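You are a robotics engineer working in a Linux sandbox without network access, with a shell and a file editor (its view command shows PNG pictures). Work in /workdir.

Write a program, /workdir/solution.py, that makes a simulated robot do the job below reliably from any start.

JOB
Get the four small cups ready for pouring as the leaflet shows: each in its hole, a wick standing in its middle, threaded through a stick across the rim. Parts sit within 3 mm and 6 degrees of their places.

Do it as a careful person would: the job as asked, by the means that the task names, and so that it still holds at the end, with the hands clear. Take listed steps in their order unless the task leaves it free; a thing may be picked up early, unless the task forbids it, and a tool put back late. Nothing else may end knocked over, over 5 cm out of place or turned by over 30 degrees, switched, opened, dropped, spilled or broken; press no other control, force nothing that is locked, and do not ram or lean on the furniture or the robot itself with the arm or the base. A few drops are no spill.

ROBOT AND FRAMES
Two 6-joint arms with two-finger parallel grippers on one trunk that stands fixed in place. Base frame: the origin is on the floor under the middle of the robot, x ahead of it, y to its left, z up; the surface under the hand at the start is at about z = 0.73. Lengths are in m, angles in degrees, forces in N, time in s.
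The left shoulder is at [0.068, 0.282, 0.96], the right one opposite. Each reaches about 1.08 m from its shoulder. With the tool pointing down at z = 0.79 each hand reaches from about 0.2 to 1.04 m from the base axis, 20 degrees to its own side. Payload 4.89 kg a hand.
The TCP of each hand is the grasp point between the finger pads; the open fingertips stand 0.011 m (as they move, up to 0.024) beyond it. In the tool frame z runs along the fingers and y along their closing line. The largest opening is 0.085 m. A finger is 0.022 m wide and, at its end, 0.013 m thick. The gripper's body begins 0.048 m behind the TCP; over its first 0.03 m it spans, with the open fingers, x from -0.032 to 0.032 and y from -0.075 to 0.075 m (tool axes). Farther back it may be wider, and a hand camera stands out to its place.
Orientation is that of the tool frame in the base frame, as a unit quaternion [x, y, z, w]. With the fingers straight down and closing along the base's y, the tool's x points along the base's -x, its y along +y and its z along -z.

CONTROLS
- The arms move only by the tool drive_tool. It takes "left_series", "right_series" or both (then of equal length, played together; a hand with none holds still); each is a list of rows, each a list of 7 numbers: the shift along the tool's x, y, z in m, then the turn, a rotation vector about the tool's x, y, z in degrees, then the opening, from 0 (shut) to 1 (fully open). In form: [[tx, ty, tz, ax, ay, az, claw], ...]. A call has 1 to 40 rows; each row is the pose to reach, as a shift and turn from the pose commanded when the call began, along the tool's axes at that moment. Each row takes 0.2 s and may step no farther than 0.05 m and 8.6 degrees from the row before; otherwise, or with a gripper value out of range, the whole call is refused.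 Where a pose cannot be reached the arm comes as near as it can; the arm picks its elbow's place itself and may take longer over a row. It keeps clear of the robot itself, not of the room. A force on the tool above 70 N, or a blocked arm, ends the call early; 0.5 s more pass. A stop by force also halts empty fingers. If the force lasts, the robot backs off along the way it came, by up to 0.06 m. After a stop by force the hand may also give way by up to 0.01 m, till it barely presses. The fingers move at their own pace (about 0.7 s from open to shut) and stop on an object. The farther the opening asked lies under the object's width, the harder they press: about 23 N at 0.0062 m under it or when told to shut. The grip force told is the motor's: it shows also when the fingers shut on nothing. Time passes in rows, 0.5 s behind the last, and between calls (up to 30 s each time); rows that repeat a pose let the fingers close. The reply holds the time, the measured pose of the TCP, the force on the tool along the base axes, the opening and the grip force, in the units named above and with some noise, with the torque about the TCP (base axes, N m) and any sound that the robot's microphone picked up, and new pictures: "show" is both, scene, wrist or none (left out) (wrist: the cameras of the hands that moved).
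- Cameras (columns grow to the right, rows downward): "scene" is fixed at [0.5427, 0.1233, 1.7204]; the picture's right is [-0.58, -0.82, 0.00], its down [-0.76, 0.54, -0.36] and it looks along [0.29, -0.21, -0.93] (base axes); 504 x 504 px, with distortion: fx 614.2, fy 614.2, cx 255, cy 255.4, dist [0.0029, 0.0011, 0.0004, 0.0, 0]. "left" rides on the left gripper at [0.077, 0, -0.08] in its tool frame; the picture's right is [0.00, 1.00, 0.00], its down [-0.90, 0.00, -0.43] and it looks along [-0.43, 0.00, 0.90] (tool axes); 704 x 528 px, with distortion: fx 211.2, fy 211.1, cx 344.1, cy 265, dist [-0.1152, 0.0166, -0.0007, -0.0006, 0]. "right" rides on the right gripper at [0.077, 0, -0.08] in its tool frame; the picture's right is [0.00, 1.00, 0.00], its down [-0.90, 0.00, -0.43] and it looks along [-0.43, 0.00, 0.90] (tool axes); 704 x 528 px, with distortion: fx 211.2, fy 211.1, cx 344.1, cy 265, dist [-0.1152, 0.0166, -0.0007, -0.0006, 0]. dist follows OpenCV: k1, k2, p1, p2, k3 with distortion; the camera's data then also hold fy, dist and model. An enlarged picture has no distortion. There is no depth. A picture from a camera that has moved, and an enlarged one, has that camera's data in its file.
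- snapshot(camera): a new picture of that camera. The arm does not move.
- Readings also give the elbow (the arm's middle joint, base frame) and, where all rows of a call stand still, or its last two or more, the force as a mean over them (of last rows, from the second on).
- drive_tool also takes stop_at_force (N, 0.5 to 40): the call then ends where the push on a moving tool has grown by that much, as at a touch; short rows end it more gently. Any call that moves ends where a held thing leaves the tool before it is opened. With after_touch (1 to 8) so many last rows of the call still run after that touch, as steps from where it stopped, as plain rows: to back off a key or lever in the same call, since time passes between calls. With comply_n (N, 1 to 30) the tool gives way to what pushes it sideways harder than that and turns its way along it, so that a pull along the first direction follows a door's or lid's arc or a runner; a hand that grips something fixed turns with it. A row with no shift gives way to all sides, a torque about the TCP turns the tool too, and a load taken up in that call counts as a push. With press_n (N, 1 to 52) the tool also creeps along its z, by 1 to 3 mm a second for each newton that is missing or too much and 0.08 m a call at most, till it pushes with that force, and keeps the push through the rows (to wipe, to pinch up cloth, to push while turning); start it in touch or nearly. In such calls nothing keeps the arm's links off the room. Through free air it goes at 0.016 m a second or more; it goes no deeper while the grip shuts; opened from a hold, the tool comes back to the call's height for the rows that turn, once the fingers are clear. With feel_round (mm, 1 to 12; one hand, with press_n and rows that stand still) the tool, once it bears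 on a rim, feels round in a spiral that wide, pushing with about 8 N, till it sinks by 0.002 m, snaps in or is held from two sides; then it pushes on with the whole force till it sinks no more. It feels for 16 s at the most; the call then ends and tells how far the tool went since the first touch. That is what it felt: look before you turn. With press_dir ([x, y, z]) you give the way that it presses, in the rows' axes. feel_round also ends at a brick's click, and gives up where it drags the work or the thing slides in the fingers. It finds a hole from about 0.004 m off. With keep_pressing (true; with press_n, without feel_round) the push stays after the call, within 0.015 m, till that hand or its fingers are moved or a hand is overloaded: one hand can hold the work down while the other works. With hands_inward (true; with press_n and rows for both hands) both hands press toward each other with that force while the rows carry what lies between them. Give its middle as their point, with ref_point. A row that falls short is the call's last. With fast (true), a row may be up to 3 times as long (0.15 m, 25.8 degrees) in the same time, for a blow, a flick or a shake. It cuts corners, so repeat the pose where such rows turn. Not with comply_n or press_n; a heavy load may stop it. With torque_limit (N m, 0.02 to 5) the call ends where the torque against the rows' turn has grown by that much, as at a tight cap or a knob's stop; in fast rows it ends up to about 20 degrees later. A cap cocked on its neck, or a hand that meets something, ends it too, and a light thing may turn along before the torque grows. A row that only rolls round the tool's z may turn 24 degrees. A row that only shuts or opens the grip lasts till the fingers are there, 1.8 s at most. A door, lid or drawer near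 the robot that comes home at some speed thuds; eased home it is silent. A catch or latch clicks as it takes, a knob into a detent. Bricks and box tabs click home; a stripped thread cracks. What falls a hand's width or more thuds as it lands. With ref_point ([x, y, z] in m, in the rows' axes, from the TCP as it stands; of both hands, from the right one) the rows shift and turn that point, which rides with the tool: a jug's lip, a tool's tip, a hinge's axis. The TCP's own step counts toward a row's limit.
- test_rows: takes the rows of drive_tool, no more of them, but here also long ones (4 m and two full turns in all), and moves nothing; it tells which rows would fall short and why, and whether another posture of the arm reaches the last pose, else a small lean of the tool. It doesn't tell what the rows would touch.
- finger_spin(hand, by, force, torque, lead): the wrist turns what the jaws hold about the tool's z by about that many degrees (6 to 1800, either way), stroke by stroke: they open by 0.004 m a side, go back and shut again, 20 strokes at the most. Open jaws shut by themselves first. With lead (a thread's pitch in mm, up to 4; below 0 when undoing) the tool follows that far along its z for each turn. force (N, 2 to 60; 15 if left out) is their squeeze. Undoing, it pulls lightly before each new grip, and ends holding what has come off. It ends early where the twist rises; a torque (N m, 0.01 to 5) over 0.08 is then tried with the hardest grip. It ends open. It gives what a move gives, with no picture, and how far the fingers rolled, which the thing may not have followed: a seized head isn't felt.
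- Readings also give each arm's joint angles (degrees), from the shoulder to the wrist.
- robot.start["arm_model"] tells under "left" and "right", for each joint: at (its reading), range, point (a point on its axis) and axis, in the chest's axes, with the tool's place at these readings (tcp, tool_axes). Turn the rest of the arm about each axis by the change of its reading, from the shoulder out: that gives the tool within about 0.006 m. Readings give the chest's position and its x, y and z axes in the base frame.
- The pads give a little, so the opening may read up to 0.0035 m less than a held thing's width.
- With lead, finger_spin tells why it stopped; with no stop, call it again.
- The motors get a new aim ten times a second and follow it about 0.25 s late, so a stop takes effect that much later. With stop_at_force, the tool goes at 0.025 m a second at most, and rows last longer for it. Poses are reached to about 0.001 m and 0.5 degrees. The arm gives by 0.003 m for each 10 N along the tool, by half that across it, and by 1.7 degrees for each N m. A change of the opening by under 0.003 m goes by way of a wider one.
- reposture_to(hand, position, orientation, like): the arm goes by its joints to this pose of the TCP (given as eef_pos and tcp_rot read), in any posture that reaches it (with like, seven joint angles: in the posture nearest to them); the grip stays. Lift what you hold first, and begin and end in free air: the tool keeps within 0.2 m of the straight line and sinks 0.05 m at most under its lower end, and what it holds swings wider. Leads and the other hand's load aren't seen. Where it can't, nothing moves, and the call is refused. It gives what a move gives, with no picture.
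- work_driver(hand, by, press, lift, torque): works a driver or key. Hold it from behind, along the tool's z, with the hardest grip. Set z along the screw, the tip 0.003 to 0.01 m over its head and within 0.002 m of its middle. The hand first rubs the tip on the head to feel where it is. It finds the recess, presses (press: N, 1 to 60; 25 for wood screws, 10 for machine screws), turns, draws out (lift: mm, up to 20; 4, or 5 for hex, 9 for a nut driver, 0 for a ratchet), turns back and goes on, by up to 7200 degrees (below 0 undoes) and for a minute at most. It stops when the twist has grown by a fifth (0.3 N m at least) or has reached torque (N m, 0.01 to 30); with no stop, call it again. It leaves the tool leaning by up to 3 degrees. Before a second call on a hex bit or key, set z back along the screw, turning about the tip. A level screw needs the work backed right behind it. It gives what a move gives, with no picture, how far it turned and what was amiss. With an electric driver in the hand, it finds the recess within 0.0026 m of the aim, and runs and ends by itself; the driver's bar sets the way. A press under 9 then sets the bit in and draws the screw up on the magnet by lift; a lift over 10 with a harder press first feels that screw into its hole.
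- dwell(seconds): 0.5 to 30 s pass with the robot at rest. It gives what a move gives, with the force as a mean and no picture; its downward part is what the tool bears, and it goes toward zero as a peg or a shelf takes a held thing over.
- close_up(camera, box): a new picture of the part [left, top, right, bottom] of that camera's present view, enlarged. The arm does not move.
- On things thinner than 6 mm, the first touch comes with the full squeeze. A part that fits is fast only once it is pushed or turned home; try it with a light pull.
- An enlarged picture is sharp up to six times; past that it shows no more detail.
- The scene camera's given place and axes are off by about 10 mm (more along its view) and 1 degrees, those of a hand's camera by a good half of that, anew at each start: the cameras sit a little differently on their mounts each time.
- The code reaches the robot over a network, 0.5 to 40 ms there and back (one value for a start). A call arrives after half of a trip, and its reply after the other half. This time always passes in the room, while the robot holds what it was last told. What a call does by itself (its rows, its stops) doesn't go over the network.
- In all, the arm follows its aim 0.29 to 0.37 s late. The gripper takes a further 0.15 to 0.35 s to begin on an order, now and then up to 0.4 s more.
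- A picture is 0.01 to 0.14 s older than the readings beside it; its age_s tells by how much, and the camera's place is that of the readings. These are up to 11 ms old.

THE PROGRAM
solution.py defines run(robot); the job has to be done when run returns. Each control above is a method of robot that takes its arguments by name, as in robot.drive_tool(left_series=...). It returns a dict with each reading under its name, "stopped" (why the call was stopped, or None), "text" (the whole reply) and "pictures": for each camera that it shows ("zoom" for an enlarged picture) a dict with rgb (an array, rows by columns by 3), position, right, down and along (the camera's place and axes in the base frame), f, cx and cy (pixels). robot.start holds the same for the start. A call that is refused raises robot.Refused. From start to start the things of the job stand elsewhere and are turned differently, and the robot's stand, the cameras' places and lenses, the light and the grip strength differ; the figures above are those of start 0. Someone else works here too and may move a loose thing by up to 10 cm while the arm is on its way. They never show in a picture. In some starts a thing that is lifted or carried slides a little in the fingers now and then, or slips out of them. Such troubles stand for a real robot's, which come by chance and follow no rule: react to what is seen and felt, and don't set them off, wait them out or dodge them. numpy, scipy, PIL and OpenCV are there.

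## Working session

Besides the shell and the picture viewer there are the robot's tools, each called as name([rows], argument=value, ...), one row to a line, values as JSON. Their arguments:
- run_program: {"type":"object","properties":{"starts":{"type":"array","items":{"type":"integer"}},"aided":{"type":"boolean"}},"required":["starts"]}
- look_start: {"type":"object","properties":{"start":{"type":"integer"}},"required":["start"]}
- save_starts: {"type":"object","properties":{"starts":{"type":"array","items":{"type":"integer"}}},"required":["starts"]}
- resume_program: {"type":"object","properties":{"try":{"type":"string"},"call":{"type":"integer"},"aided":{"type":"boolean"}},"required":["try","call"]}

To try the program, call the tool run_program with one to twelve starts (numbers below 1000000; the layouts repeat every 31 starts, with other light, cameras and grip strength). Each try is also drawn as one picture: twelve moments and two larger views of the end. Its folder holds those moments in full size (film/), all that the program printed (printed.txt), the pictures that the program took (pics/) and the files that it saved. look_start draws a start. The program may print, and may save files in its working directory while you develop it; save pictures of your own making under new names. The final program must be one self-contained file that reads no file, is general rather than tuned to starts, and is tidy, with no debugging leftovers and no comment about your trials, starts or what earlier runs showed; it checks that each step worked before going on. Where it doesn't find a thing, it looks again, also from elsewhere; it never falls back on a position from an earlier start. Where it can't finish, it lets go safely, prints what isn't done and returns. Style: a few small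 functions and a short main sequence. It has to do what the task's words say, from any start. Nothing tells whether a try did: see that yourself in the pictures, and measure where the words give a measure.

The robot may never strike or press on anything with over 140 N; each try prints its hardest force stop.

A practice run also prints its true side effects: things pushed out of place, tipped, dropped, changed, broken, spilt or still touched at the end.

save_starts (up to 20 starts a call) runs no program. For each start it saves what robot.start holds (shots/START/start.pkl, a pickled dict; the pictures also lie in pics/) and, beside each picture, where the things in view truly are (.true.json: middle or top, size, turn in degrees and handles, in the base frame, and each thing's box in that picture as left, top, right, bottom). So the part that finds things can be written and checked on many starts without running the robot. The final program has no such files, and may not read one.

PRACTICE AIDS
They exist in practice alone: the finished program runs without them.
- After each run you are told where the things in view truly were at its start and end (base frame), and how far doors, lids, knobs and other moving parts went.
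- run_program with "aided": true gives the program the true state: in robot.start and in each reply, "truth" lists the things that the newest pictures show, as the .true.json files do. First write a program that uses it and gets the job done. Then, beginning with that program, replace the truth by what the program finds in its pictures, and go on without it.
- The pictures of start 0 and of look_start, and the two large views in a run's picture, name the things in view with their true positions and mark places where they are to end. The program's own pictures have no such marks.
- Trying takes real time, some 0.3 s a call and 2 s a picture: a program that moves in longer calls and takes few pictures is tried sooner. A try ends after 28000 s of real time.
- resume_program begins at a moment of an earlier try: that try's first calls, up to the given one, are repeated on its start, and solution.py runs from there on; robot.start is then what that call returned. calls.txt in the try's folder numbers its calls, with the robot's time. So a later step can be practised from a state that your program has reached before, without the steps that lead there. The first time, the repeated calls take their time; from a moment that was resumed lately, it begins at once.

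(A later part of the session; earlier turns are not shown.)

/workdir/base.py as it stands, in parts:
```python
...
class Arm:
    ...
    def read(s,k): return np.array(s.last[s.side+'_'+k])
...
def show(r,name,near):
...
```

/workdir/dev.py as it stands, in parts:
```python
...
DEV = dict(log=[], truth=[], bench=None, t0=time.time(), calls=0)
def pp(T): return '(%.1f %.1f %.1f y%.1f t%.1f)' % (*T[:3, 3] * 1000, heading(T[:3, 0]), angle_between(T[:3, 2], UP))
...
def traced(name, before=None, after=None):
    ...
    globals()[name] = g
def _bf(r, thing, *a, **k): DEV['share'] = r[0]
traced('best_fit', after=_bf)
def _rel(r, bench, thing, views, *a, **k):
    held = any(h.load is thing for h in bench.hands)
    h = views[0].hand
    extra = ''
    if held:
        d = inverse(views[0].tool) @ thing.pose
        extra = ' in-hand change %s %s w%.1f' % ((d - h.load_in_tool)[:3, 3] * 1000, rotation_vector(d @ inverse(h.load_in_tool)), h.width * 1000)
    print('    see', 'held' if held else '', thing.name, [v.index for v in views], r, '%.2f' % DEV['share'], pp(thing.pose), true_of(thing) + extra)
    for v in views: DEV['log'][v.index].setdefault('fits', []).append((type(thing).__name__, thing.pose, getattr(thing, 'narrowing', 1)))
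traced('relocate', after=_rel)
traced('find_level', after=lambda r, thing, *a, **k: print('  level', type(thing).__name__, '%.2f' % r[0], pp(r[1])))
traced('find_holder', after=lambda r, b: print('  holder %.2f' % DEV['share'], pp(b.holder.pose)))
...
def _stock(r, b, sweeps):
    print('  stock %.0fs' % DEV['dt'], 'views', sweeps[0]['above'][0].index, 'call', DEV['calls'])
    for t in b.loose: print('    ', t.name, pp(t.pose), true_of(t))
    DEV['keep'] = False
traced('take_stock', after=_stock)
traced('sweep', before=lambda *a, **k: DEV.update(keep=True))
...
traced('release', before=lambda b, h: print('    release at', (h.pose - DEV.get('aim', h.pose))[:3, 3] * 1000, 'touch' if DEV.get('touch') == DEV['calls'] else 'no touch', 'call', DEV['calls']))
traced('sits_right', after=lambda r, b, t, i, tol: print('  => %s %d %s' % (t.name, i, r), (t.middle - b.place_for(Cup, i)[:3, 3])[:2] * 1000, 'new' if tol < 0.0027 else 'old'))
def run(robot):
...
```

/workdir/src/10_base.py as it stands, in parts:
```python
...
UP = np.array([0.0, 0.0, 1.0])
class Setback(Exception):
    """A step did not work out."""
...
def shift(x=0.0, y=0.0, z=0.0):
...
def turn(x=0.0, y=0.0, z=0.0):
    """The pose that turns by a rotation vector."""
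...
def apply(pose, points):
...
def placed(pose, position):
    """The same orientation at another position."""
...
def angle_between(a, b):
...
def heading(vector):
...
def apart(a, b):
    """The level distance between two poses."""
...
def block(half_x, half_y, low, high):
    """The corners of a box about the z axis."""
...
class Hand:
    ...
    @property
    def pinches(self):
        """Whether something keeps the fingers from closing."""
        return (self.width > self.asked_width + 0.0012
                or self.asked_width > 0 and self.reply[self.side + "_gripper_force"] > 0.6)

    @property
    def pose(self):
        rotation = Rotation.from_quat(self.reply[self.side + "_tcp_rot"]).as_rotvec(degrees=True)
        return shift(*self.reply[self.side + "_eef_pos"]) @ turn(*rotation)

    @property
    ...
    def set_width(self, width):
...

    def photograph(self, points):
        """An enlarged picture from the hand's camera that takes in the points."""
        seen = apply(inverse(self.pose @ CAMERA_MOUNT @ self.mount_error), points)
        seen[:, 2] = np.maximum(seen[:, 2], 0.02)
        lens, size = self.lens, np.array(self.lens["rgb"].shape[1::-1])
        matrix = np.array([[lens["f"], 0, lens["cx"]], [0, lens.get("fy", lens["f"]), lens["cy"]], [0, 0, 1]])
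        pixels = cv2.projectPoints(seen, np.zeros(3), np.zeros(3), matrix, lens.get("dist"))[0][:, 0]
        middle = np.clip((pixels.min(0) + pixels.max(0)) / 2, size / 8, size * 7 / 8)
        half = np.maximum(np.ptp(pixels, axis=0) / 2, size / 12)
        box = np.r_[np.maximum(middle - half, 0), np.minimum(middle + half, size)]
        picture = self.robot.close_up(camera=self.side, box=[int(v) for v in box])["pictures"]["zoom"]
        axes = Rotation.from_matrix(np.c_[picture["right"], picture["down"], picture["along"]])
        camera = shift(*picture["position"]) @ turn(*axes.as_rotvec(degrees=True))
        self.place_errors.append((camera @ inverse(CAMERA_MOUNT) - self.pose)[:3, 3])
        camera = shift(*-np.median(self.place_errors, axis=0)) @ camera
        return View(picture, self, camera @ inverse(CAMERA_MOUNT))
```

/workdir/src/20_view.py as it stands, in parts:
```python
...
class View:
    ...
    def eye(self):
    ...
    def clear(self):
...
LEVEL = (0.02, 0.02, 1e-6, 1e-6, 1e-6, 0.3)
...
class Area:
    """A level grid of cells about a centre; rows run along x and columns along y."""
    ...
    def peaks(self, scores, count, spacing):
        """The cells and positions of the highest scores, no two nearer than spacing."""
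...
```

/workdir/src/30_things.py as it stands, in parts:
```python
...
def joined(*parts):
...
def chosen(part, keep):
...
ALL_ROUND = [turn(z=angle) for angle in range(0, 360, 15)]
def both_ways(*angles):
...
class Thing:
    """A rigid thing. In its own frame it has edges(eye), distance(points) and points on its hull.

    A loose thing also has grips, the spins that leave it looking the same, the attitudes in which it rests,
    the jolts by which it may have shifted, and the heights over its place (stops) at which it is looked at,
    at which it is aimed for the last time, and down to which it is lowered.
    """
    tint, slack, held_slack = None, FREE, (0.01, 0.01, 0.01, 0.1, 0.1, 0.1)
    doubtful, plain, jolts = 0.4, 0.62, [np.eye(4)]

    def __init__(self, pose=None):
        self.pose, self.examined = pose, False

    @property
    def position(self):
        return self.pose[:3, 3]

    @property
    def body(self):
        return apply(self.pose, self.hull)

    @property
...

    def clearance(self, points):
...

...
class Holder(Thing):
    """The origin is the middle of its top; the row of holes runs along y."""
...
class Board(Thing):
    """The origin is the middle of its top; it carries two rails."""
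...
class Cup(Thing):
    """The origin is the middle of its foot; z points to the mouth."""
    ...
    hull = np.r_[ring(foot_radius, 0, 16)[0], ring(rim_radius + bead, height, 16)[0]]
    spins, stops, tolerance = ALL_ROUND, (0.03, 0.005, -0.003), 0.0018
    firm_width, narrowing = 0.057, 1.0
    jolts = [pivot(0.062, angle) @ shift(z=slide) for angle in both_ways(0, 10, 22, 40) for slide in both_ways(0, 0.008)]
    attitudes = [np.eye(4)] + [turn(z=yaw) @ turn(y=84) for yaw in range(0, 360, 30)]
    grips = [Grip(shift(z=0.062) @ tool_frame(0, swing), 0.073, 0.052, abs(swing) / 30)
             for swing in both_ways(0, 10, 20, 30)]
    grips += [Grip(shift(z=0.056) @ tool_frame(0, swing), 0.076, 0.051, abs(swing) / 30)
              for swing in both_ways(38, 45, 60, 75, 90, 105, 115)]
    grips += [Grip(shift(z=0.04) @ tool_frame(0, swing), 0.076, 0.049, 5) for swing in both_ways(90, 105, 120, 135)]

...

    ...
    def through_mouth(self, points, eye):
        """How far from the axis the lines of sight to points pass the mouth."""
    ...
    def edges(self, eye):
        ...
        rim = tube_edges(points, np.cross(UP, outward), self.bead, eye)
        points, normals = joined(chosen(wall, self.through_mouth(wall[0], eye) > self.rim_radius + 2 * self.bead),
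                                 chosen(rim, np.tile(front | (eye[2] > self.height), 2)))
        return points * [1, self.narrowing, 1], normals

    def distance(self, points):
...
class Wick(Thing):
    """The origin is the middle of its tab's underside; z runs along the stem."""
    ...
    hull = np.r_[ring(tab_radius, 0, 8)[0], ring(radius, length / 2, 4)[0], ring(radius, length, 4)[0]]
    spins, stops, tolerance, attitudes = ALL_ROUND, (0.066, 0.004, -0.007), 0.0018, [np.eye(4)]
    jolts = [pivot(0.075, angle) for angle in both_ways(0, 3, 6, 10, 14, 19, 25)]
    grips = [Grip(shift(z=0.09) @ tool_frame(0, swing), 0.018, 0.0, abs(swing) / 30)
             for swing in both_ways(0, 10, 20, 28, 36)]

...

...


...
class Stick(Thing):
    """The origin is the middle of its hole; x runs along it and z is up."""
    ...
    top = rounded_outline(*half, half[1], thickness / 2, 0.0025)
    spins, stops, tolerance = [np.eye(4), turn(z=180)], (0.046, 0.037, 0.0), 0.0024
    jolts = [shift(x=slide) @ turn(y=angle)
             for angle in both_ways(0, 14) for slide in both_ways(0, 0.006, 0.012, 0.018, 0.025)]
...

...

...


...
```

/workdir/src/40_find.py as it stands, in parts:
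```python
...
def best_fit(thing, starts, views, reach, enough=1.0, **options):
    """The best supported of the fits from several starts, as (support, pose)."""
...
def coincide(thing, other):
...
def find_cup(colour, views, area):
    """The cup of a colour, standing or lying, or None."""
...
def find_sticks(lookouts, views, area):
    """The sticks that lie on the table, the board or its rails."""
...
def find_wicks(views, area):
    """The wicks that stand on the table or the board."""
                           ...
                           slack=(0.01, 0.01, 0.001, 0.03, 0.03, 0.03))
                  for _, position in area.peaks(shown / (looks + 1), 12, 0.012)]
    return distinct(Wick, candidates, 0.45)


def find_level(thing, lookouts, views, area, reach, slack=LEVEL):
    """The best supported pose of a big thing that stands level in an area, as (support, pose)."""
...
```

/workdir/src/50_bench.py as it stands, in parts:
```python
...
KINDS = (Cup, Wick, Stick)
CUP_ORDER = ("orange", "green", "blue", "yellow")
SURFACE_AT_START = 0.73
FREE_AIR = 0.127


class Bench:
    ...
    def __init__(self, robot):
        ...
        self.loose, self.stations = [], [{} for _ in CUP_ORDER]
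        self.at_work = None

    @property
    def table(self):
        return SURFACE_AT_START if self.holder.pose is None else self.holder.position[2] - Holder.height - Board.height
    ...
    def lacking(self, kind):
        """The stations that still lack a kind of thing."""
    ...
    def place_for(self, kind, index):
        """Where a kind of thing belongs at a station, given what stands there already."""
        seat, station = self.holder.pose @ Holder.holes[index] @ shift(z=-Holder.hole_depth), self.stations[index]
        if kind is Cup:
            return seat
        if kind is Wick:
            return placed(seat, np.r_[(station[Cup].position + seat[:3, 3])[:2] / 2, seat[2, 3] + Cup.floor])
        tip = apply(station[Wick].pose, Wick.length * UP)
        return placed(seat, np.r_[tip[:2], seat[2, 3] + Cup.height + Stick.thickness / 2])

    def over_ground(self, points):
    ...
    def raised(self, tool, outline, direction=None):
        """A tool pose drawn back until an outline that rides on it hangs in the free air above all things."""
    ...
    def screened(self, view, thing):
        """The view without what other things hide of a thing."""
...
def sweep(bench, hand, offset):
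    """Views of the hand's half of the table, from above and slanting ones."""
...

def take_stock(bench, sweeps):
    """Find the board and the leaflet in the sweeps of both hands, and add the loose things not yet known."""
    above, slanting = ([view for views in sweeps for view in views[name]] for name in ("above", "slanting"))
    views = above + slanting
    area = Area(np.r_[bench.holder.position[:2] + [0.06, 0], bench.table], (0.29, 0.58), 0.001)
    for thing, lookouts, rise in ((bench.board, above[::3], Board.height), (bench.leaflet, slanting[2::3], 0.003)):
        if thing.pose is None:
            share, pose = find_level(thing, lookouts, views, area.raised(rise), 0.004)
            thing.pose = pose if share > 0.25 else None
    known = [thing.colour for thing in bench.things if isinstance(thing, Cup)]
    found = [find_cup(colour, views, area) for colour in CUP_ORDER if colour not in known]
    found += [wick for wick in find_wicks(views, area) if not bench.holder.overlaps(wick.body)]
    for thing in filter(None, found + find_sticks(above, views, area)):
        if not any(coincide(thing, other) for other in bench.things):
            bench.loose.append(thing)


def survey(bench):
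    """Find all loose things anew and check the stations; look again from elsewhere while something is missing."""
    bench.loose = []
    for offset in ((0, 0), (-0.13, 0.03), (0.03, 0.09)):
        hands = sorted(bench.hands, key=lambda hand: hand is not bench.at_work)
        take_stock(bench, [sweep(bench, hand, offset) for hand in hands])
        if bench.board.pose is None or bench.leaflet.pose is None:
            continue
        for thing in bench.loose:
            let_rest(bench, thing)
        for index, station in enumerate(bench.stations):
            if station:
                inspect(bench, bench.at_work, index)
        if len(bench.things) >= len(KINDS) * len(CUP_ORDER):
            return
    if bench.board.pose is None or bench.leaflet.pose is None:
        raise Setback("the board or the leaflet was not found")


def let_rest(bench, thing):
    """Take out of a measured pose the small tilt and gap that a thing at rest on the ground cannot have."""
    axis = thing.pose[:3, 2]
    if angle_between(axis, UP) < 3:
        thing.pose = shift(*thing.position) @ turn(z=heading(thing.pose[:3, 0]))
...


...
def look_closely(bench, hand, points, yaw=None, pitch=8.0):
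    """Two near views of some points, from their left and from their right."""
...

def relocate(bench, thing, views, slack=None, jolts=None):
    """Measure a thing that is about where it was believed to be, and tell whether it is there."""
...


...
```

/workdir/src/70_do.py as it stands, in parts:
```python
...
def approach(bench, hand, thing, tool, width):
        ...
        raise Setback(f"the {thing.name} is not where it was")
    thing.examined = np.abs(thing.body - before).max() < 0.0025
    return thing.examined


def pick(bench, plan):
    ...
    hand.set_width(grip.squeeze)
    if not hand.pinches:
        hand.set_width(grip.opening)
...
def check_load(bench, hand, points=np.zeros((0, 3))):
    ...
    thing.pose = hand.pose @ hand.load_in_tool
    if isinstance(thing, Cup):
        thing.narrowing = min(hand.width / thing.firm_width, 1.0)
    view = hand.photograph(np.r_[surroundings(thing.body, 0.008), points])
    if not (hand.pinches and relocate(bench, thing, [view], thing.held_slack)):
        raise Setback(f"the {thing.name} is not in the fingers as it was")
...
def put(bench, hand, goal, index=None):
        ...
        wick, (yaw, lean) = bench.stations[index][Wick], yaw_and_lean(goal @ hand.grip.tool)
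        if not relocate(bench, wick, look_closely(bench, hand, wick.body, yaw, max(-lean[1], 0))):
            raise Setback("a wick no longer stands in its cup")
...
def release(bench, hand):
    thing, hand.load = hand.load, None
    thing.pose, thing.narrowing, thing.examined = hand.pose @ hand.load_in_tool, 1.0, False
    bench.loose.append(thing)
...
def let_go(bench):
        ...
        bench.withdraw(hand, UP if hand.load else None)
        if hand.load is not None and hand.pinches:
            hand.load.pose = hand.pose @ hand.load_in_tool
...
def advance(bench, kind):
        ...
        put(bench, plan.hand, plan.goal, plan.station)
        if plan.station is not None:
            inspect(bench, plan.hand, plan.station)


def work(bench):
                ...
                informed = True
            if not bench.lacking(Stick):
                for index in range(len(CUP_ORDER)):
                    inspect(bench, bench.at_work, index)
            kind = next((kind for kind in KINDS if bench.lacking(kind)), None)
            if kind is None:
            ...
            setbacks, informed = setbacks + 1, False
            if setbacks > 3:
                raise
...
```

View /workdir/v/a.png

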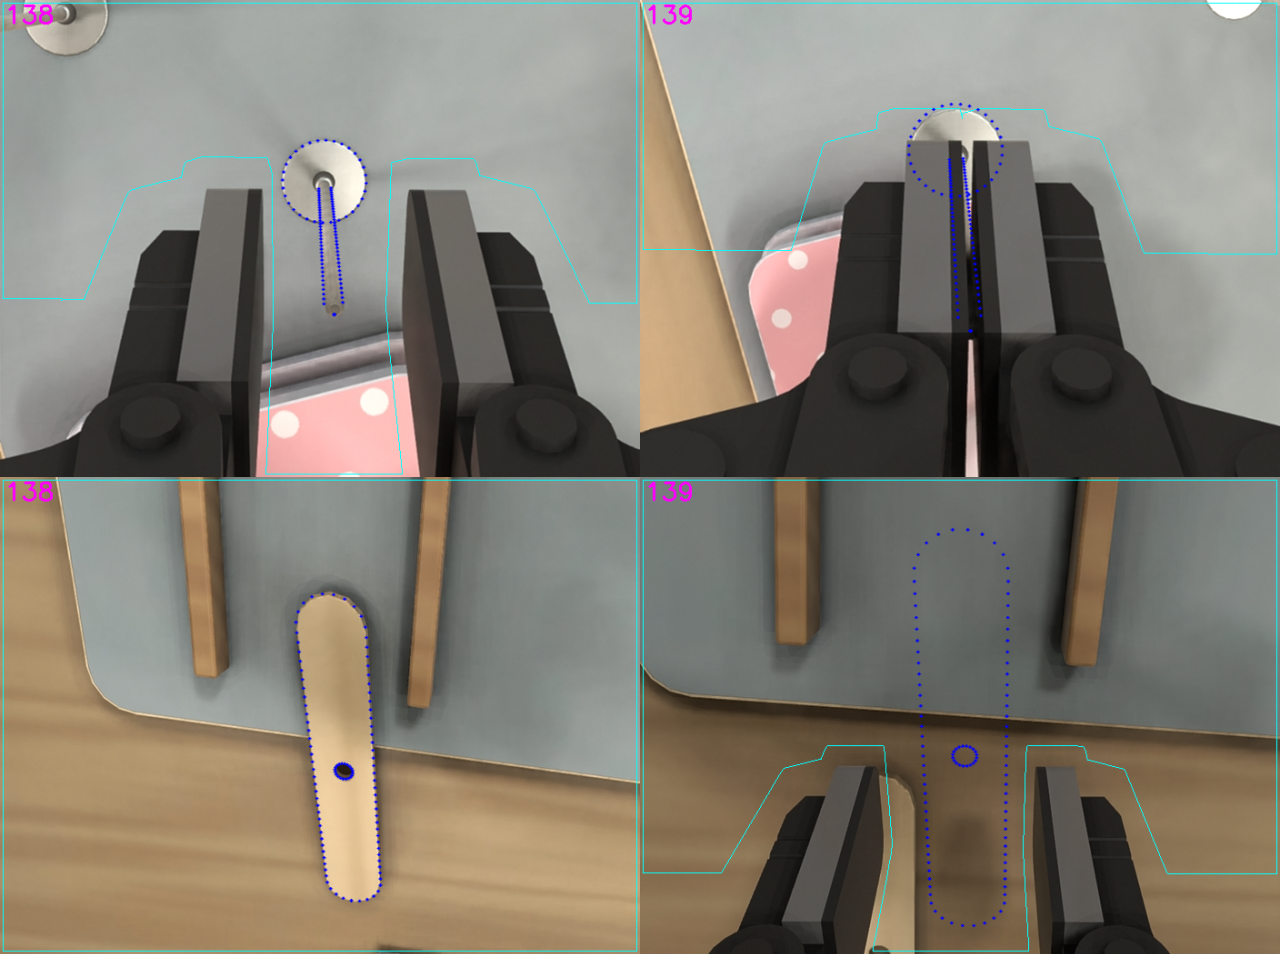

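```bash
cd /workdir && cp -r src src_v2 && python3 - <<'E'
import re
def sub(f,a,b):
    s=open(f).read(); assert s.count(a)==1,(f,a,s.count(a)); open(f,'w').write(s.replace(a,b))
f='src/10_base.py'
sub(f,'''    @property
    def pinches(self):
        """Whether something keeps the fingers from closing."""
        return (self.width > self.asked_width + 0.0012
                or self.asked_width > 0 and self.reply[self.side + "_gripper_force"] > 0.6)

''','')
sub(f,'''    def photograph(self, points):''','''    def pinches(self):
        """Whether something keeps the fingers from closing; a soft thing may take a second reading to feel."""
        for _ in range(2):
            if (self.width > self.asked_width + 0.0012
                    or self.asked_width > 0 and self.reply[self.side + "_gripper_force"] > 0.35):
                return True
            self.set_width(self.asked_width)
        return False

    def photograph(self, points):''')
f='src/30_things.py'
sub(f,'''    spins, stops, tolerance = ALL_ROUND, (0.03, 0.005, -0.003), 0.0018
    firm_width, narrowing = 0.057, 1.0
''','''    spins, rise, stops, tolerance = ALL_ROUND, 0.0, (0.03, 0.005, -0.003), 0.002
''')
sub(f,'0.073, 0.052,','0.073, 0.055,')
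sub(f,'0.076, 0.051,','0.076, 0.0545,')
sub(f,'0.076, 0.049,','0.076, 0.052,')
sub(f,'''        points, normals = joined(chosen(wall, self.through_mouth(wall[0], eye) > self.rim_radius + 2 * self.bead),
                                 chosen(rim, np.tile(front | (eye[2] > self.height), 2)))
        return points * [1, self.narrowing, 1], normals
''','''        return joined(chosen(wall, self.through_mouth(wall[0], eye) > self.rim_radius + 2 * self.bead),
                      chosen(rim, np.tile(front | (eye[2] > self.height), 2)))
''')
sub(f,'''    spins, stops, tolerance, attitudes = ALL_ROUND, (0.066, 0.004, -0.007), 0.0018, [np.eye(4)]
''','''    spins, rise, stops, tolerance = ALL_ROUND, Cup.floor, (0.066, 0.004, -0.007), 0.0018
    attitudes = [np.eye(4)]
''')
sub(f,'for swing in both_ways(0, 10, 20, 28, 36)]','for swing in (0, -10, 10, -20, -28, -36)]')
sub(f,'''    spins, stops, tolerance = [np.eye(4), turn(z=180)], (0.046, 0.037, 0.0), 0.0024
''','''    spins, rise, stops, tolerance = [np.eye(4), turn(z=180)], Cup.height + thickness / 2, (0.046, 0.037, 0.0), 0.0026
''')
sub(f,'''    the jolts by which it may have shifted, and the heights over its place (stops) at which it is looked at,
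    at which it is aimed for the last time, and down to which it is lowered.''','''    the jolts by which it may have shifted, the rise of its place over the bottom of a hole, and the heights over
    its place (stops) at which it is looked at, at which it is aimed for the last time, and down to which it is lowered.''')
f='src/40_find.py'
sub(f,'area.peaks(shown / (looks + 1), 12, 0.012)','area.peaks(shown / (looks + 1), 28, 0.012)')
f='src/50_bench.py'
sub(f,'''        self.at_work = None

    @property
    def table''','''        self.at_work, self.sweep_offsets = None, itertools.cycle(SWEEP_OFFSETS)

    @property
    def table''')
sub(f,'''FREE_AIR = 0.127
''','''FREE_AIR = 0.127
SWEEP_OFFSETS = ((0, 0), (-0.13, 0.03), (0.03, 0.09), (-0.05, -0.06))
''')
sub(f,'''        seat, station = self.holder.pose @ Holder.holes[index] @ shift(z=-Holder.hole_depth), self.stations[index]
        if kind is Cup:
            return seat
        if kind is Wick:
            return placed(seat, np.r_[(station[Cup].position + seat[:3, 3])[:2] / 2, seat[2, 3] + Cup.floor])
        tip = apply(station[Wick].pose, Wick.length * UP)
        return placed(seat, np.r_[tip[:2], seat[2, 3] + Cup.height + Stick.thickness / 2])
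''','''        place = self.holder.pose @ Holder.holes[index] @ shift(z=kind.rise - Holder.hole_depth)
        if kind is Wick:
            place[:2, 3] = (place[:2, 3] + self.stations[index][Cup].position[:2]) / 2
        if kind is Stick:
            place[:2, 3] = apply(self.stations[index][Wick].pose, Wick.length * UP)[:2]
        return place

    def near(self, index):
        """The loose things at a station."""
        return [thing for thing in self.loose if apart(shift(*thing.middle), self.place_for(Cup, index)) < 0.03]

    def misses(self, kind):
        return sum(isinstance(thing, kind) for thing in self.things) < len(self.stations)
''')
s=open(f).read()
a=s.index('def take_stock'); b=s.index('def let_rest')
s=s[:a]+'''def take_stock(bench, sweeps):
    """Find the board and the leaflet in the sweeps of both hands, and give the loose things that they show."""
    above, slanting = ([view for views in sweeps for view in views[name]] for name in ("above", "slanting"))
    views = above + slanting
    area = Area(np.r_[bench.holder.position[:2] + [0.06, 0], bench.table], (0.29, 0.58), 0.001)
    for thing, lookouts, rise in ((bench.board, above[::3], Board.height), (bench.leaflet, slanting[2::3], 0.003)):
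        if thing.pose is None:
            share, pose = find_level(thing, lookouts, views, area.raised(rise), 0.004)
            thing.pose = pose if share > 0.25 else None
    known = [thing.colour for thing in bench.things if isinstance(thing, Cup)]
    found = [find_cup(colour, views, area) for colour in CUP_ORDER if colour not in known]
    found += find_sticks(above, views, area) if bench.misses(Stick) else []
    found += find_wicks(views, area) if bench.misses(Wick) else []
    return [thing for thing in found if thing is not None]


def admit(bench, thing):
    """Add a thing that a sweep shows, unless it is known already. A wick is so thin that it takes a close look."""
    if bench.misses(type(thing)) and not any(coincide(thing, other) for other in bench.things):
        bench.loose.append(thing)
        let_rest(bench, thing)
        if isinstance(thing, Wick):
            try:
                examine(bench, min(bench.hands, key=lambda hand: -hand.sign * thing.position[1]), thing)
            except Setback:
                bench.loose.remove(thing)


def survey(bench):
    """Check the stations and find all other things anew; look again from elsewhere while something is missing."""
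    bench.loose = [thing for index in range(len(CUP_ORDER)) for thing in bench.near(index)]
    for index, station in enumerate(bench.stations):
        if station or bench.near(index):
            inspect(bench, bench.at_work, index)
    for offset in itertools.islice(bench.sweep_offsets, 3):
        hands = sorted(bench.hands, key=lambda hand: hand is not bench.at_work)
        found = take_stock(bench, [sweep(bench, hand, offset) for hand in hands])
        if bench.board.pose is not None and bench.leaflet.pose is not None:
            for thing in found:
                admit(bench, thing)
            if not any(map(bench.misses, KINDS)):
                return
    if bench.board.pose is None or bench.leaflet.pose is None:
        raise Setback("the board or the leaflet was not found")


'''+s[b:]
a=s.index('def relocate')
s=s[:a]+'''def measure(bench, thing, views, starts, slack):
    """The best fit of a thing to what the views show of it, as (support, pose)."""
    return best_fit(thing, starts, [bench.screened(view, thing) for view in views], 0.003, thing.plain, slack=slack)


def relocate(bench, thing, views, slack, jolts=(np.eye(4),)):
    """Measure a thing that is about where it was believed to be, and tell whether it is there."""
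    share, pose = measure(bench, thing, views, thing.pose @ np.array(jolts), slack)
    if share > thing.doubtful:
        thing.pose = pose
    return share > thing.doubtful


def examine(bench, hand, thing):
    """Measure a loose thing from near by."""
    if not relocate(bench, thing, look_closely(bench, hand, thing.body), thing.slack, thing.jolts):
        raise Setback(f"the {thing.name} is not where it was")
    let_rest(bench, thing)
    thing.examined = True


def relocate_at(bench, thing, views, seat):
    """Measure a thing at a station: level at its proper height, unless another pose fits the views far better."""
    level = shift(*thing.position[:2], seat[2, 3] + thing.rise) @ turn(z=heading(thing.pose[:3, 0]))
    share, pose = measure(bench, thing, views, [level], LEVEL)
    if share < thing.plain:
        other = measure(bench, thing, views, thing.pose @ np.array(thing.jolts), thing.slack)
        share, pose = other if other[0] > share + 0.08 else (share, pose)
    if share > thing.doubtful:
        thing.pose = pose
    return share > thing.doubtful


def sits_right(bench, thing, index, tolerance):
    """Whether a measured thing is in its place at a station."""
    station, seat = bench.stations[index], bench.place_for(Cup, index)
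    if KINDS.index(type(thing)) != len(station) or isinstance(thing, Cup) and thing.colour != CUP_ORDER[index]:
        return False
    if isinstance(thing, Stick):
        skew = min(angle_between(thing.pose[:3, 0], sign * seat[:3, 0]) for sign in (1, -1))
    else:
        skew = angle_between(thing.pose[:3, 2], UP)
    centres = (seat, station[Cup].pose) if isinstance(thing, Wick) else (seat,)
    return (skew < 4.5 and abs(thing.position[2] - seat[2, 3] - thing.rise) < 0.003
            and all(apart(shift(*thing.middle), centre) < tolerance for centre in centres))


def inspect(bench, hand, index):
    """Measure all that is at a station, and tell whether all was seen. What sits right there is settled."""
    station, seat = bench.stations[index], bench.place_for(Cup, index)
    views = look_closely(bench, hand, apply(seat, block(0.035, 0.035, 0.02, 0.08)), pitch=0)
    if not relocate(bench, bench.holder, views, LEVEL):
        raise Setback("the holder is not where it was")
    settled = list(station.values())
    bench.loose += settled
    station.clear()
    present = sorted(bench.near(index), key=lambda thing: KINDS.index(type(thing)))
    for thing in sorted(present, key=lambda thing: not isinstance(thing, Stick)):
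        thing.examined = relocate_at(bench, thing, views, seat)
        if not thing.examined:
            bench.loose.remove(thing)
    for thing in present:
        if thing.examined and sits_right(bench, thing, index, 0.0029 if thing in settled else thing.tolerance):
            bench.loose.remove(thing)
            station[type(thing)] = thing
    return all(thing.examined for thing in present)
'''
open(f,'w').write(s)
f='src/70_do.py'
sub(f,'thing.examined = np.abs(thing.body - before).max() < 0.0025','thing.examined = thing.clearance(before).max() < 0.0028')
sub(f,'    if not hand.pinches:','    if not hand.pinches():')
sub(f,'''    if isinstance(thing, Cup):
        thing.narrowing = min(hand.width / thing.firm_width, 1.0)
''','')
sub(f,'if not (hand.pinches and relocate(bench, thing, [view], thing.held_slack)):','if not (relocate(bench, thing, [view], thing.held_slack, thing.jolts) and hand.pinches()):')
sub(f,'max(-lean[1], 0))):','max(-lean[1], 0)), wick.slack):')
sub(f,'thing.pose, thing.narrowing, thing.examined = hand.pose @ hand.load_in_tool, 1.0, False','thing.pose, thing.examined = hand.pose @ hand.load_in_tool, False')
sub(f,'hand.load is not None and hand.pinches:','hand.load is not None and hand.pinches():')
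sub(f,'''        if plan.station is not None:
            inspect(bench, plan.hand, plan.station)
''','''        if plan.station is not None and not inspect(bench, plan.hand, plan.station):
            raise Setback("a thing is gone from its station")
''')
sub(f,'''            if not bench.lacking(Stick):
                for index in range(len(CUP_ORDER)):
                    inspect(bench, bench.at_work, index)
''','''            if not bench.lacking(Stick) and not all(inspect(bench, bench.at_work, k) for k in range(len(CUP_ORDER))):
                raise Setback("a thing is gone from its station")
''')
sub(f,'setbacks > 3','setbacks > 4')
f='dev.py'
sub(f,"def _rel(r, bench, thing, views, *a, **k):","def _rel(r, bench, thing, views, *a, **k):\n    if not hasattr(views[0], 'index'): return")
sub(f,"traced('relocate', after=_rel)","traced('relocate', after=_rel)\ntraced('relocate_at', after=_rel)")
sub(f,"for t in b.loose: print('    ', t.name","for t in r: print('    ', t.name")
sub(f,"tol < 0.0027","tol < 0.0028")
sub(f,"def _bf(r, thing, *a, **k): DEV['share'] = r[0]","def _bf(r, thing, *a, **k): DEV['share'] = r[0]; DEV.setdefault('shares', []).append(r[0])")
sub(f,"r, '%.2f' % DEV['share'], pp(thing.pose)","r, '/'.join('%.2f' % x for x in DEV.pop('shares')[-2:]), pp(thing.pose)")
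sub(f,"    DEV['keep'] = False\n","    DEV['keep'] = False; DEV.pop('shares', 0)\n")
E
./build.sh && cat tp.py | head -60
```

```text
1594 solution.py
from dv import *
import json
def layout(i,seed=0):
    T={}
    for c in ['scene','left','right']:
        for t in json.load(open(f'shots/{i}/pics/000_{c}.true.json'))['things']: T[(t['name'],tuple(t['centre']))]=t
    T=list(T.values())
    b=Bench.__new__(Bench);b.hands=[FH('left'),FH('right')];b.stations=[{} for _ in range(4)];b.at_work=None;b.loose=[]
    h=[t for t in T if 'holder' in t['name']][0]['centre']
    b.holder=Holder(shift(*h[:2],0.767));b.board=Board(shift(h[0]+0.048,h[1]-0.015,0.739))
    l=[t for t in T if 'leaflet' in t['name']]
    b.leaflet=Leaflet(shift(h[0]+0.235,h[1]+0.02,0.733)) if not l else Leaflet(shift(*l[0]['centre'][:2],0.733)@turn(z=l[0]['yaw']+90)@shift(x=-0.0943))
    cols=list(np.random.RandomState(i+seed).permutation(CUP_ORDER))
    for t in T:
        if 'paper cup' in t['name']: th=Cup(str(cols.pop()));c=0.031
        elif 'wick' in t['name']: th=Wick();c=0.045
        elif 'stick' in t['name']: th=Stick();c=0
        else: continue
        P=[shift(*t['centre'])@turn(*t['tilt']*np.array([np.cos(a),np.sin(a),0]))@turn(z=t['yaw'])@shift(z=-c) for a in np.radians(np.arange(0,360,3))]
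        def score(p):
            B=apply(p,th.hull);s=abs(B[:,2].min()-t['foot_top_z'][0])+abs(B[:,2].max()-t['foot_top_z'][1]) if 'foot_top_z' in t and c==0 else 0
            return s+2*max(-b.over_ground(B),0)+abs(np.ptp(B[:,2])-t['size'][2])*(c==0)*0
        th.pose=min(P,key=score);th.examined=True;th.t=t;let_rest(b,th);b.loose.append(th)
    return b
def play(i,b=None):
    b=b or layout(i);out=[];t0=time.time()
    n=[sum(isinstance(t,k) for t in b.loose) for k in KINDS]
    for k,m in zip(KINDS,n):
        for _ in range(12):
            if 4-len(b.lacking(k))>=min(m,4-len(b.lacking(KINDS[max(KINDS.index(k)-1,0)])) if k is not Cup else m): break
            if k is not Cup:
                for j in b.lacking(KINDS[KINDS.index(k)-1]):
                    kk=KINDS[KINDS.index(k)-1];x=Cup(CUP_ORDER[j]) if kk is Cup else Wick();x.pose=b.place_for(kk,j);b.stations[j][kk]=x
            p=next_plan(b,k)
            if p is None: out.append('NONE(%s)'%[(pp(t.pose)) for t in b.loose if isinstance(t,k)]);break
            if isinstance(p,Drag):
                w=(p.end-p.start)[:3,3];s=p.thing;out.append('DRAG(%s t%d %s %.0f)'%(p.hand.side[0],angle_between(s.pose[:3,2],UP),(w[:2]*1000).round(),wrapped(heading(p.goal[:3,0])-heading(s.pose[:3,0]))))
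                s.pose=p.goal;continue
            p.thing.pose=p.goal;let_rest(b,p.thing) if p.station is None else 0
            out.append('%s%s%s:%.1f'%(type(p.thing).__name__[0],p.hand.side[0],'REL(%s)'%pp(p.goal) if p.station is None else p.station,p.cost))
            if p.station is not None: b.loose.remove(p.thing);b.stations[p.station][k]=p.thing
    print(i,n,'%.0fs'%(time.time()-t0),' '.join(out),flush=True)
if __name__=='__main__':
    for i in map(int,sys.argv[1:]): play(i)
```

```bash
cd /workdir && (python3 tp.py $(seq 0 2 30) > o1.txt & python3 tp.py $(seq 1 2 29) > o2.txt; wait); cat o1.txt o2.txt | sort -n | sed 's/ yaw [-0-9.]* tilt [0-9.]*//g' | cut -c1-230
```

```text
0 [4, 4, 4] 2s Cr0:1.0 Cl1:0.9 Cr3:0.2 Cl2:0.9 Wl3:1.8 Wl2:0.5 Wl1:0.5 Wl0:0.4 Sr0:2.4 Sr1:3.0 Sr2:3.1 DRAG(r t33 [  0. -25.] 0) Sr3:1.4
1 [4, 4, 4] 8s Cr1:0.7 Cl0:0.8 Cr2:0.6 Cr3:0.6 Wl3:1.8 Wl2:0.6 Wl1:0.5 Wl0:0.4 Sr0:1.8 Sr1:1.2 Sr2:1.7 DRAG(r t0 [ -1. -25.] 0) Sr3:1.4
2 [4, 4, 4] 1s Cr0:0.6 Cl1:0.7 Cr3:0.6 Cl2:0.6 Wl3:0.5 Wl2:0.5 Wl1:0.4 Wl0:0.4 Sl0:1.6 Sr1:1.2 Sr2:1.6 Sr3:1.1
3 [4, 4, 4] 1s Cr2:0.7 Cl0:0.6 Cr1:0.6 Cr3:0.7 Wr3:0.5 Wl2:0.5 Wl1:0.5 Wl0:0.4 Sr0:1.7 Sr1:1.5 Sr2:2.3 Sr3:1.9
4 [4, 4, 4] 2s Cr2:1.0 Cl3:1.2 Cr1:0.5 Cl0:1.0 Wl3:1.8 Wl2:0.5 Wl1:0.5 Wl0:0.4 Sl0:1.8 Sr1:1.7 Sr2:2.4 DRAG(r t37 [ 17. -18.] 0) Sr3:3.5
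5 [4, 4, 4] 1s Cr3:0.7 Cl2:0.9 Cr1:0.6 Cr0:0.6 Wl3:1.8 Wl2:0.6 Wl1:0.5 Wl0:0.4 Sr0:1.8 Sr1:1.9 Sr2:2.4 Sr3:2.4
6 [4, 4, 4] 1s Cr2:0.3 Cl1:0.7 Cr3:0.6 Cr0:0.9 Wr3:0.5 Wl2:0.5 Wl1:0.5 Wl0:0.4 Sr0:1.5 Sr1:1.7 Sr2:1.8 Sr3:2.2
7 [4, 4, 4] 3s Cr3:0.6 Cl0:0.7 Cr1:0.9 Cl2:0.6 Wl3:0.5 Wl2:0.5 Wl1:0.4 Wl0:0.4 Sr0:1.6 Sr1:2.5 Sr2:3.1 Sr3:2.5
8 [4, 4, 4] 7s Cr3:0.6 Cl0:0.7 Cr1:0.6 Cl2:0.6 Wl3:0.5 Wl2:0.5 Wl1:0.4 Wl0:0.4 Sr0:1.3 Sl1:3.1 Sr2:2.9 DRAG(r t18 [24. -7.] 0) Sr3:2.1
9 [4, 4, 4] 2s Cl0:0.7 Cr3:0.2 Cl2:1.5 Cl1:0.6 Wl3:0.5 Wl2:0.5 Wl1:0.5 Wl0:0.4 Sr0:1.6 Sr1:1.8 Sr2:2.2 Sr3:3.2
10 [4, 4, 4] 2s Cr1:0.6 Cl3:0.5 Cr0:0.3 Cl2:0.6 Wl3:0.5 Wl2:0.5 Wl1:0.4 Wl0:0.4 Sr0:1.7 Sr1:2.4 Sr2:2.4 Sr3:2.5
11 [4, 4, 4] 4s Cr1:0.7 Cl0:1.2 Cr3:0.2 Cr2:1.0 Wr3:1.7 Wr2:1.8 Wl1:0.5 Wl0:1.6 Sr0:2.1 Sr1:1.9 Sr2:2.2 DRAG(r t0 [24.  5.] 30) Sr3:3.0
12 [4, 4, 4] 1s Cl2:0.7 Cl3:1.6 Cr1:0.6 Cl0:1.8 Wl3:0.5 Wl2:0.5 Wl1:0.5 Wl0:0.4 Sr0:1.8 Sr1:1.6 Sr2:2.2 Sr3:1.8
13 [4, 4, 4] 5s Cl2:0.6 Cl0:0.7 Cr3:0.6 Cl1:0.6 Wl3:0.5 Wl2:0.5 Wl1:0.5 Wl0:0.4 Sr0:1.4 Sr1:1.9 Sr2:3.2 Sr3:3.1
14 [4, 4, 4] 1s Cr3:0.6 Cl0:1.0 Cr2:1.8 Cl1:0.9 Wr3:2.2 Wl2:1.7 Wl1:0.4 Wl0:0.4 Sr0:1.7 Sr1:1.2 Sr2:2.3 Sr3:1.9
15 [4, 4, 4] 3s Cr0:0.6 Cl1:0.7 Cr3:0.2 Cr2:0.6 Wr3:0.5 Wl2:0.5 Wl1:0.5 Wl0:0.4 Sr0:2.1 Sr1:1.8 Sr2:2.9 Sr3:2.8
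16 [4, 4, 4] 0s Cr1:0.6 Cl2:0.9 Cr3:0.6 Cl0:0.6 Wl3:0.5 Wl2:0.5 Wl1:0.4 Wl0:0.4 Sr0:1.3 Sl1:1.5 Sr2:1.1 Sr3:1.9
17 [4, 4, 4] 4s Cr3:0.6 Cl1:0.7 Cr2:0.9 NONE(['974.0 -32.2 752.4']) Wr3:2.2 Wl2:1.7 Wl1:0.4 Wl0:0.4 Sr0:1.2 Sr1:1.5 Sr2:3.1 Sr3:3.0
18 [4, 4, 4] 13s Cr2:0.6 Cl0:0.4 Cr1:0.5 Cr3:1.0 Wl3:1.8 Wl2:0.6 Wl1:0.5 Wl0:0.4 Sr0:2.1 Sr1:1.5 DRAG(r t10 [ 0. 25.] 0) Sr2:2.1 Sr3:2.6
19 [4, 4, 4] 10s Cr1:0.6 Cl2:0.9 Cr3:1.4 Cr0:0.6 Wl3:1.8 Wl2:0.6 Wl1:0.5 Wl0:0.4 Sr0:1.6 Sr1:1.4 Sr2:1.6 DRAG(r t0 [-25.  -1.] 0) Sr3:3.2
20 [4, 4, 4] 12s Cr3:0.6 Cl2:0.9 Cr1:0.9 Cr0:0.9 Wr3:1.7 Wr2:1.8 Wl1:0.5 Wl0:1.6 Sr0:1.8 Sr1:1.8 Sr2:1.9 DRAG(r t0 [-70.  -4.] 0) Sr3:2.5
21 [4, 4, 4] 0s Cr1:0.6 Cl0:0.9 Cr2:0.6 Cl3:0.3 Wl3:0.5 Wl2:0.5 Wl1:0.4 Wl0:0.4 Sr0:1.2 Sr1:1.7 Sr2:1.6 Sr3:1.5
22 [4, 4, 4] 0s Cr1:0.6 Cl0:0.9 Cr2:0.5 Cl3:0.3 Wl3:0.5 Wl2:0.5 Wl1:0.4 Wl0:0.4 Sl0:1.6 Sr1:1.6 Sr2:1.5 Sr3:2.2
23 [4, 4, 4] 4s Cr3:0.6 Cl2:0.9 Cr0:0.2 Cr1:0.5 Wl3:1.8 Wl2:0.6 Wl1:0.5 Wl0:0.4 Sr0:1.6 Sr1:1.6 Sr2:1.4 Sr3:2.7
24 [4, 4, 4] 0s Cr2:0.6 Cl0:0.7 Cr1:0.5 Cr3:0.6 Wl3:1.8 Wl2:0.6 Wl1:0.5 Wl0:0.4 Sr0:1.6 Sr1:1.2 Sr2:1.9 Sr3:1.6
25 [4, 4, 4] 1s Cr0:0.7 Cl2:0.5 Cr3:0.7 Cr1:0.6 Wr3:0.5 Wl2:0.5 Wl1:0.5 Wl0:0.4 Sr0:1.1 Sr1:2.1 Sr2:1.7 Sr3:2.1
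26 [4, 4, 4] 5s Cl1:0.6 Cl2:1.0 Cl0:1.0 Cl3:1.4 Wl3:0.5 Wl2:0.5 Wl1:0.5 Wl0:0.4 Sl0:1.4 Sr1:2.6 Sr2:3.4 Sr3:3.1
27 [4, 4, 4] 2s Cr3:0.6 Cl0:0.7 Cr2:0.9 Cl1:0.6 Wl3:0.5 Wl2:0.5 Wl1:0.4 Wl0:0.4 Sl0:1.2 Sr1:1.7 Sr2:1.7 Sr3:2.4
28 [4, 4, 4] 1s Cr1:0.6 Cl3:0.9 Cr2:0.5 Cr0:0.6 Wl3:1.8 Wl2:0.6 Wl1:0.5 Wl0:0.4 Sr0:1.6 Sr1:1.5 Sr2:2.3 Sr3:2.6
29 [4, 4, 4] 2s Cr1:0.6 Cl0:0.8 Cr2:0.6 Cr3:1.4 Wr3:0.5 Wl2:0.5 Wl1:0.5 Wl0:0.4 Sr0:2.2 Sr1:2.5 Sr2:2.6 DRAG(r t32 [ 20. -15.] 0) Sr3:1.7
30 [4, 4, 4] 25s Cl1:1.0 Cl3:0.6 Cr2:0.9 Cl0:1.0 Wl3:0.5 Wl2:0.5 Wl1:0.5 Wl0:0.4 Sr0:2.6 Sr1:2.7 Sr2:2.4 DRAG(r t0 [-24.   7.] 30) Sr3:3.3
```

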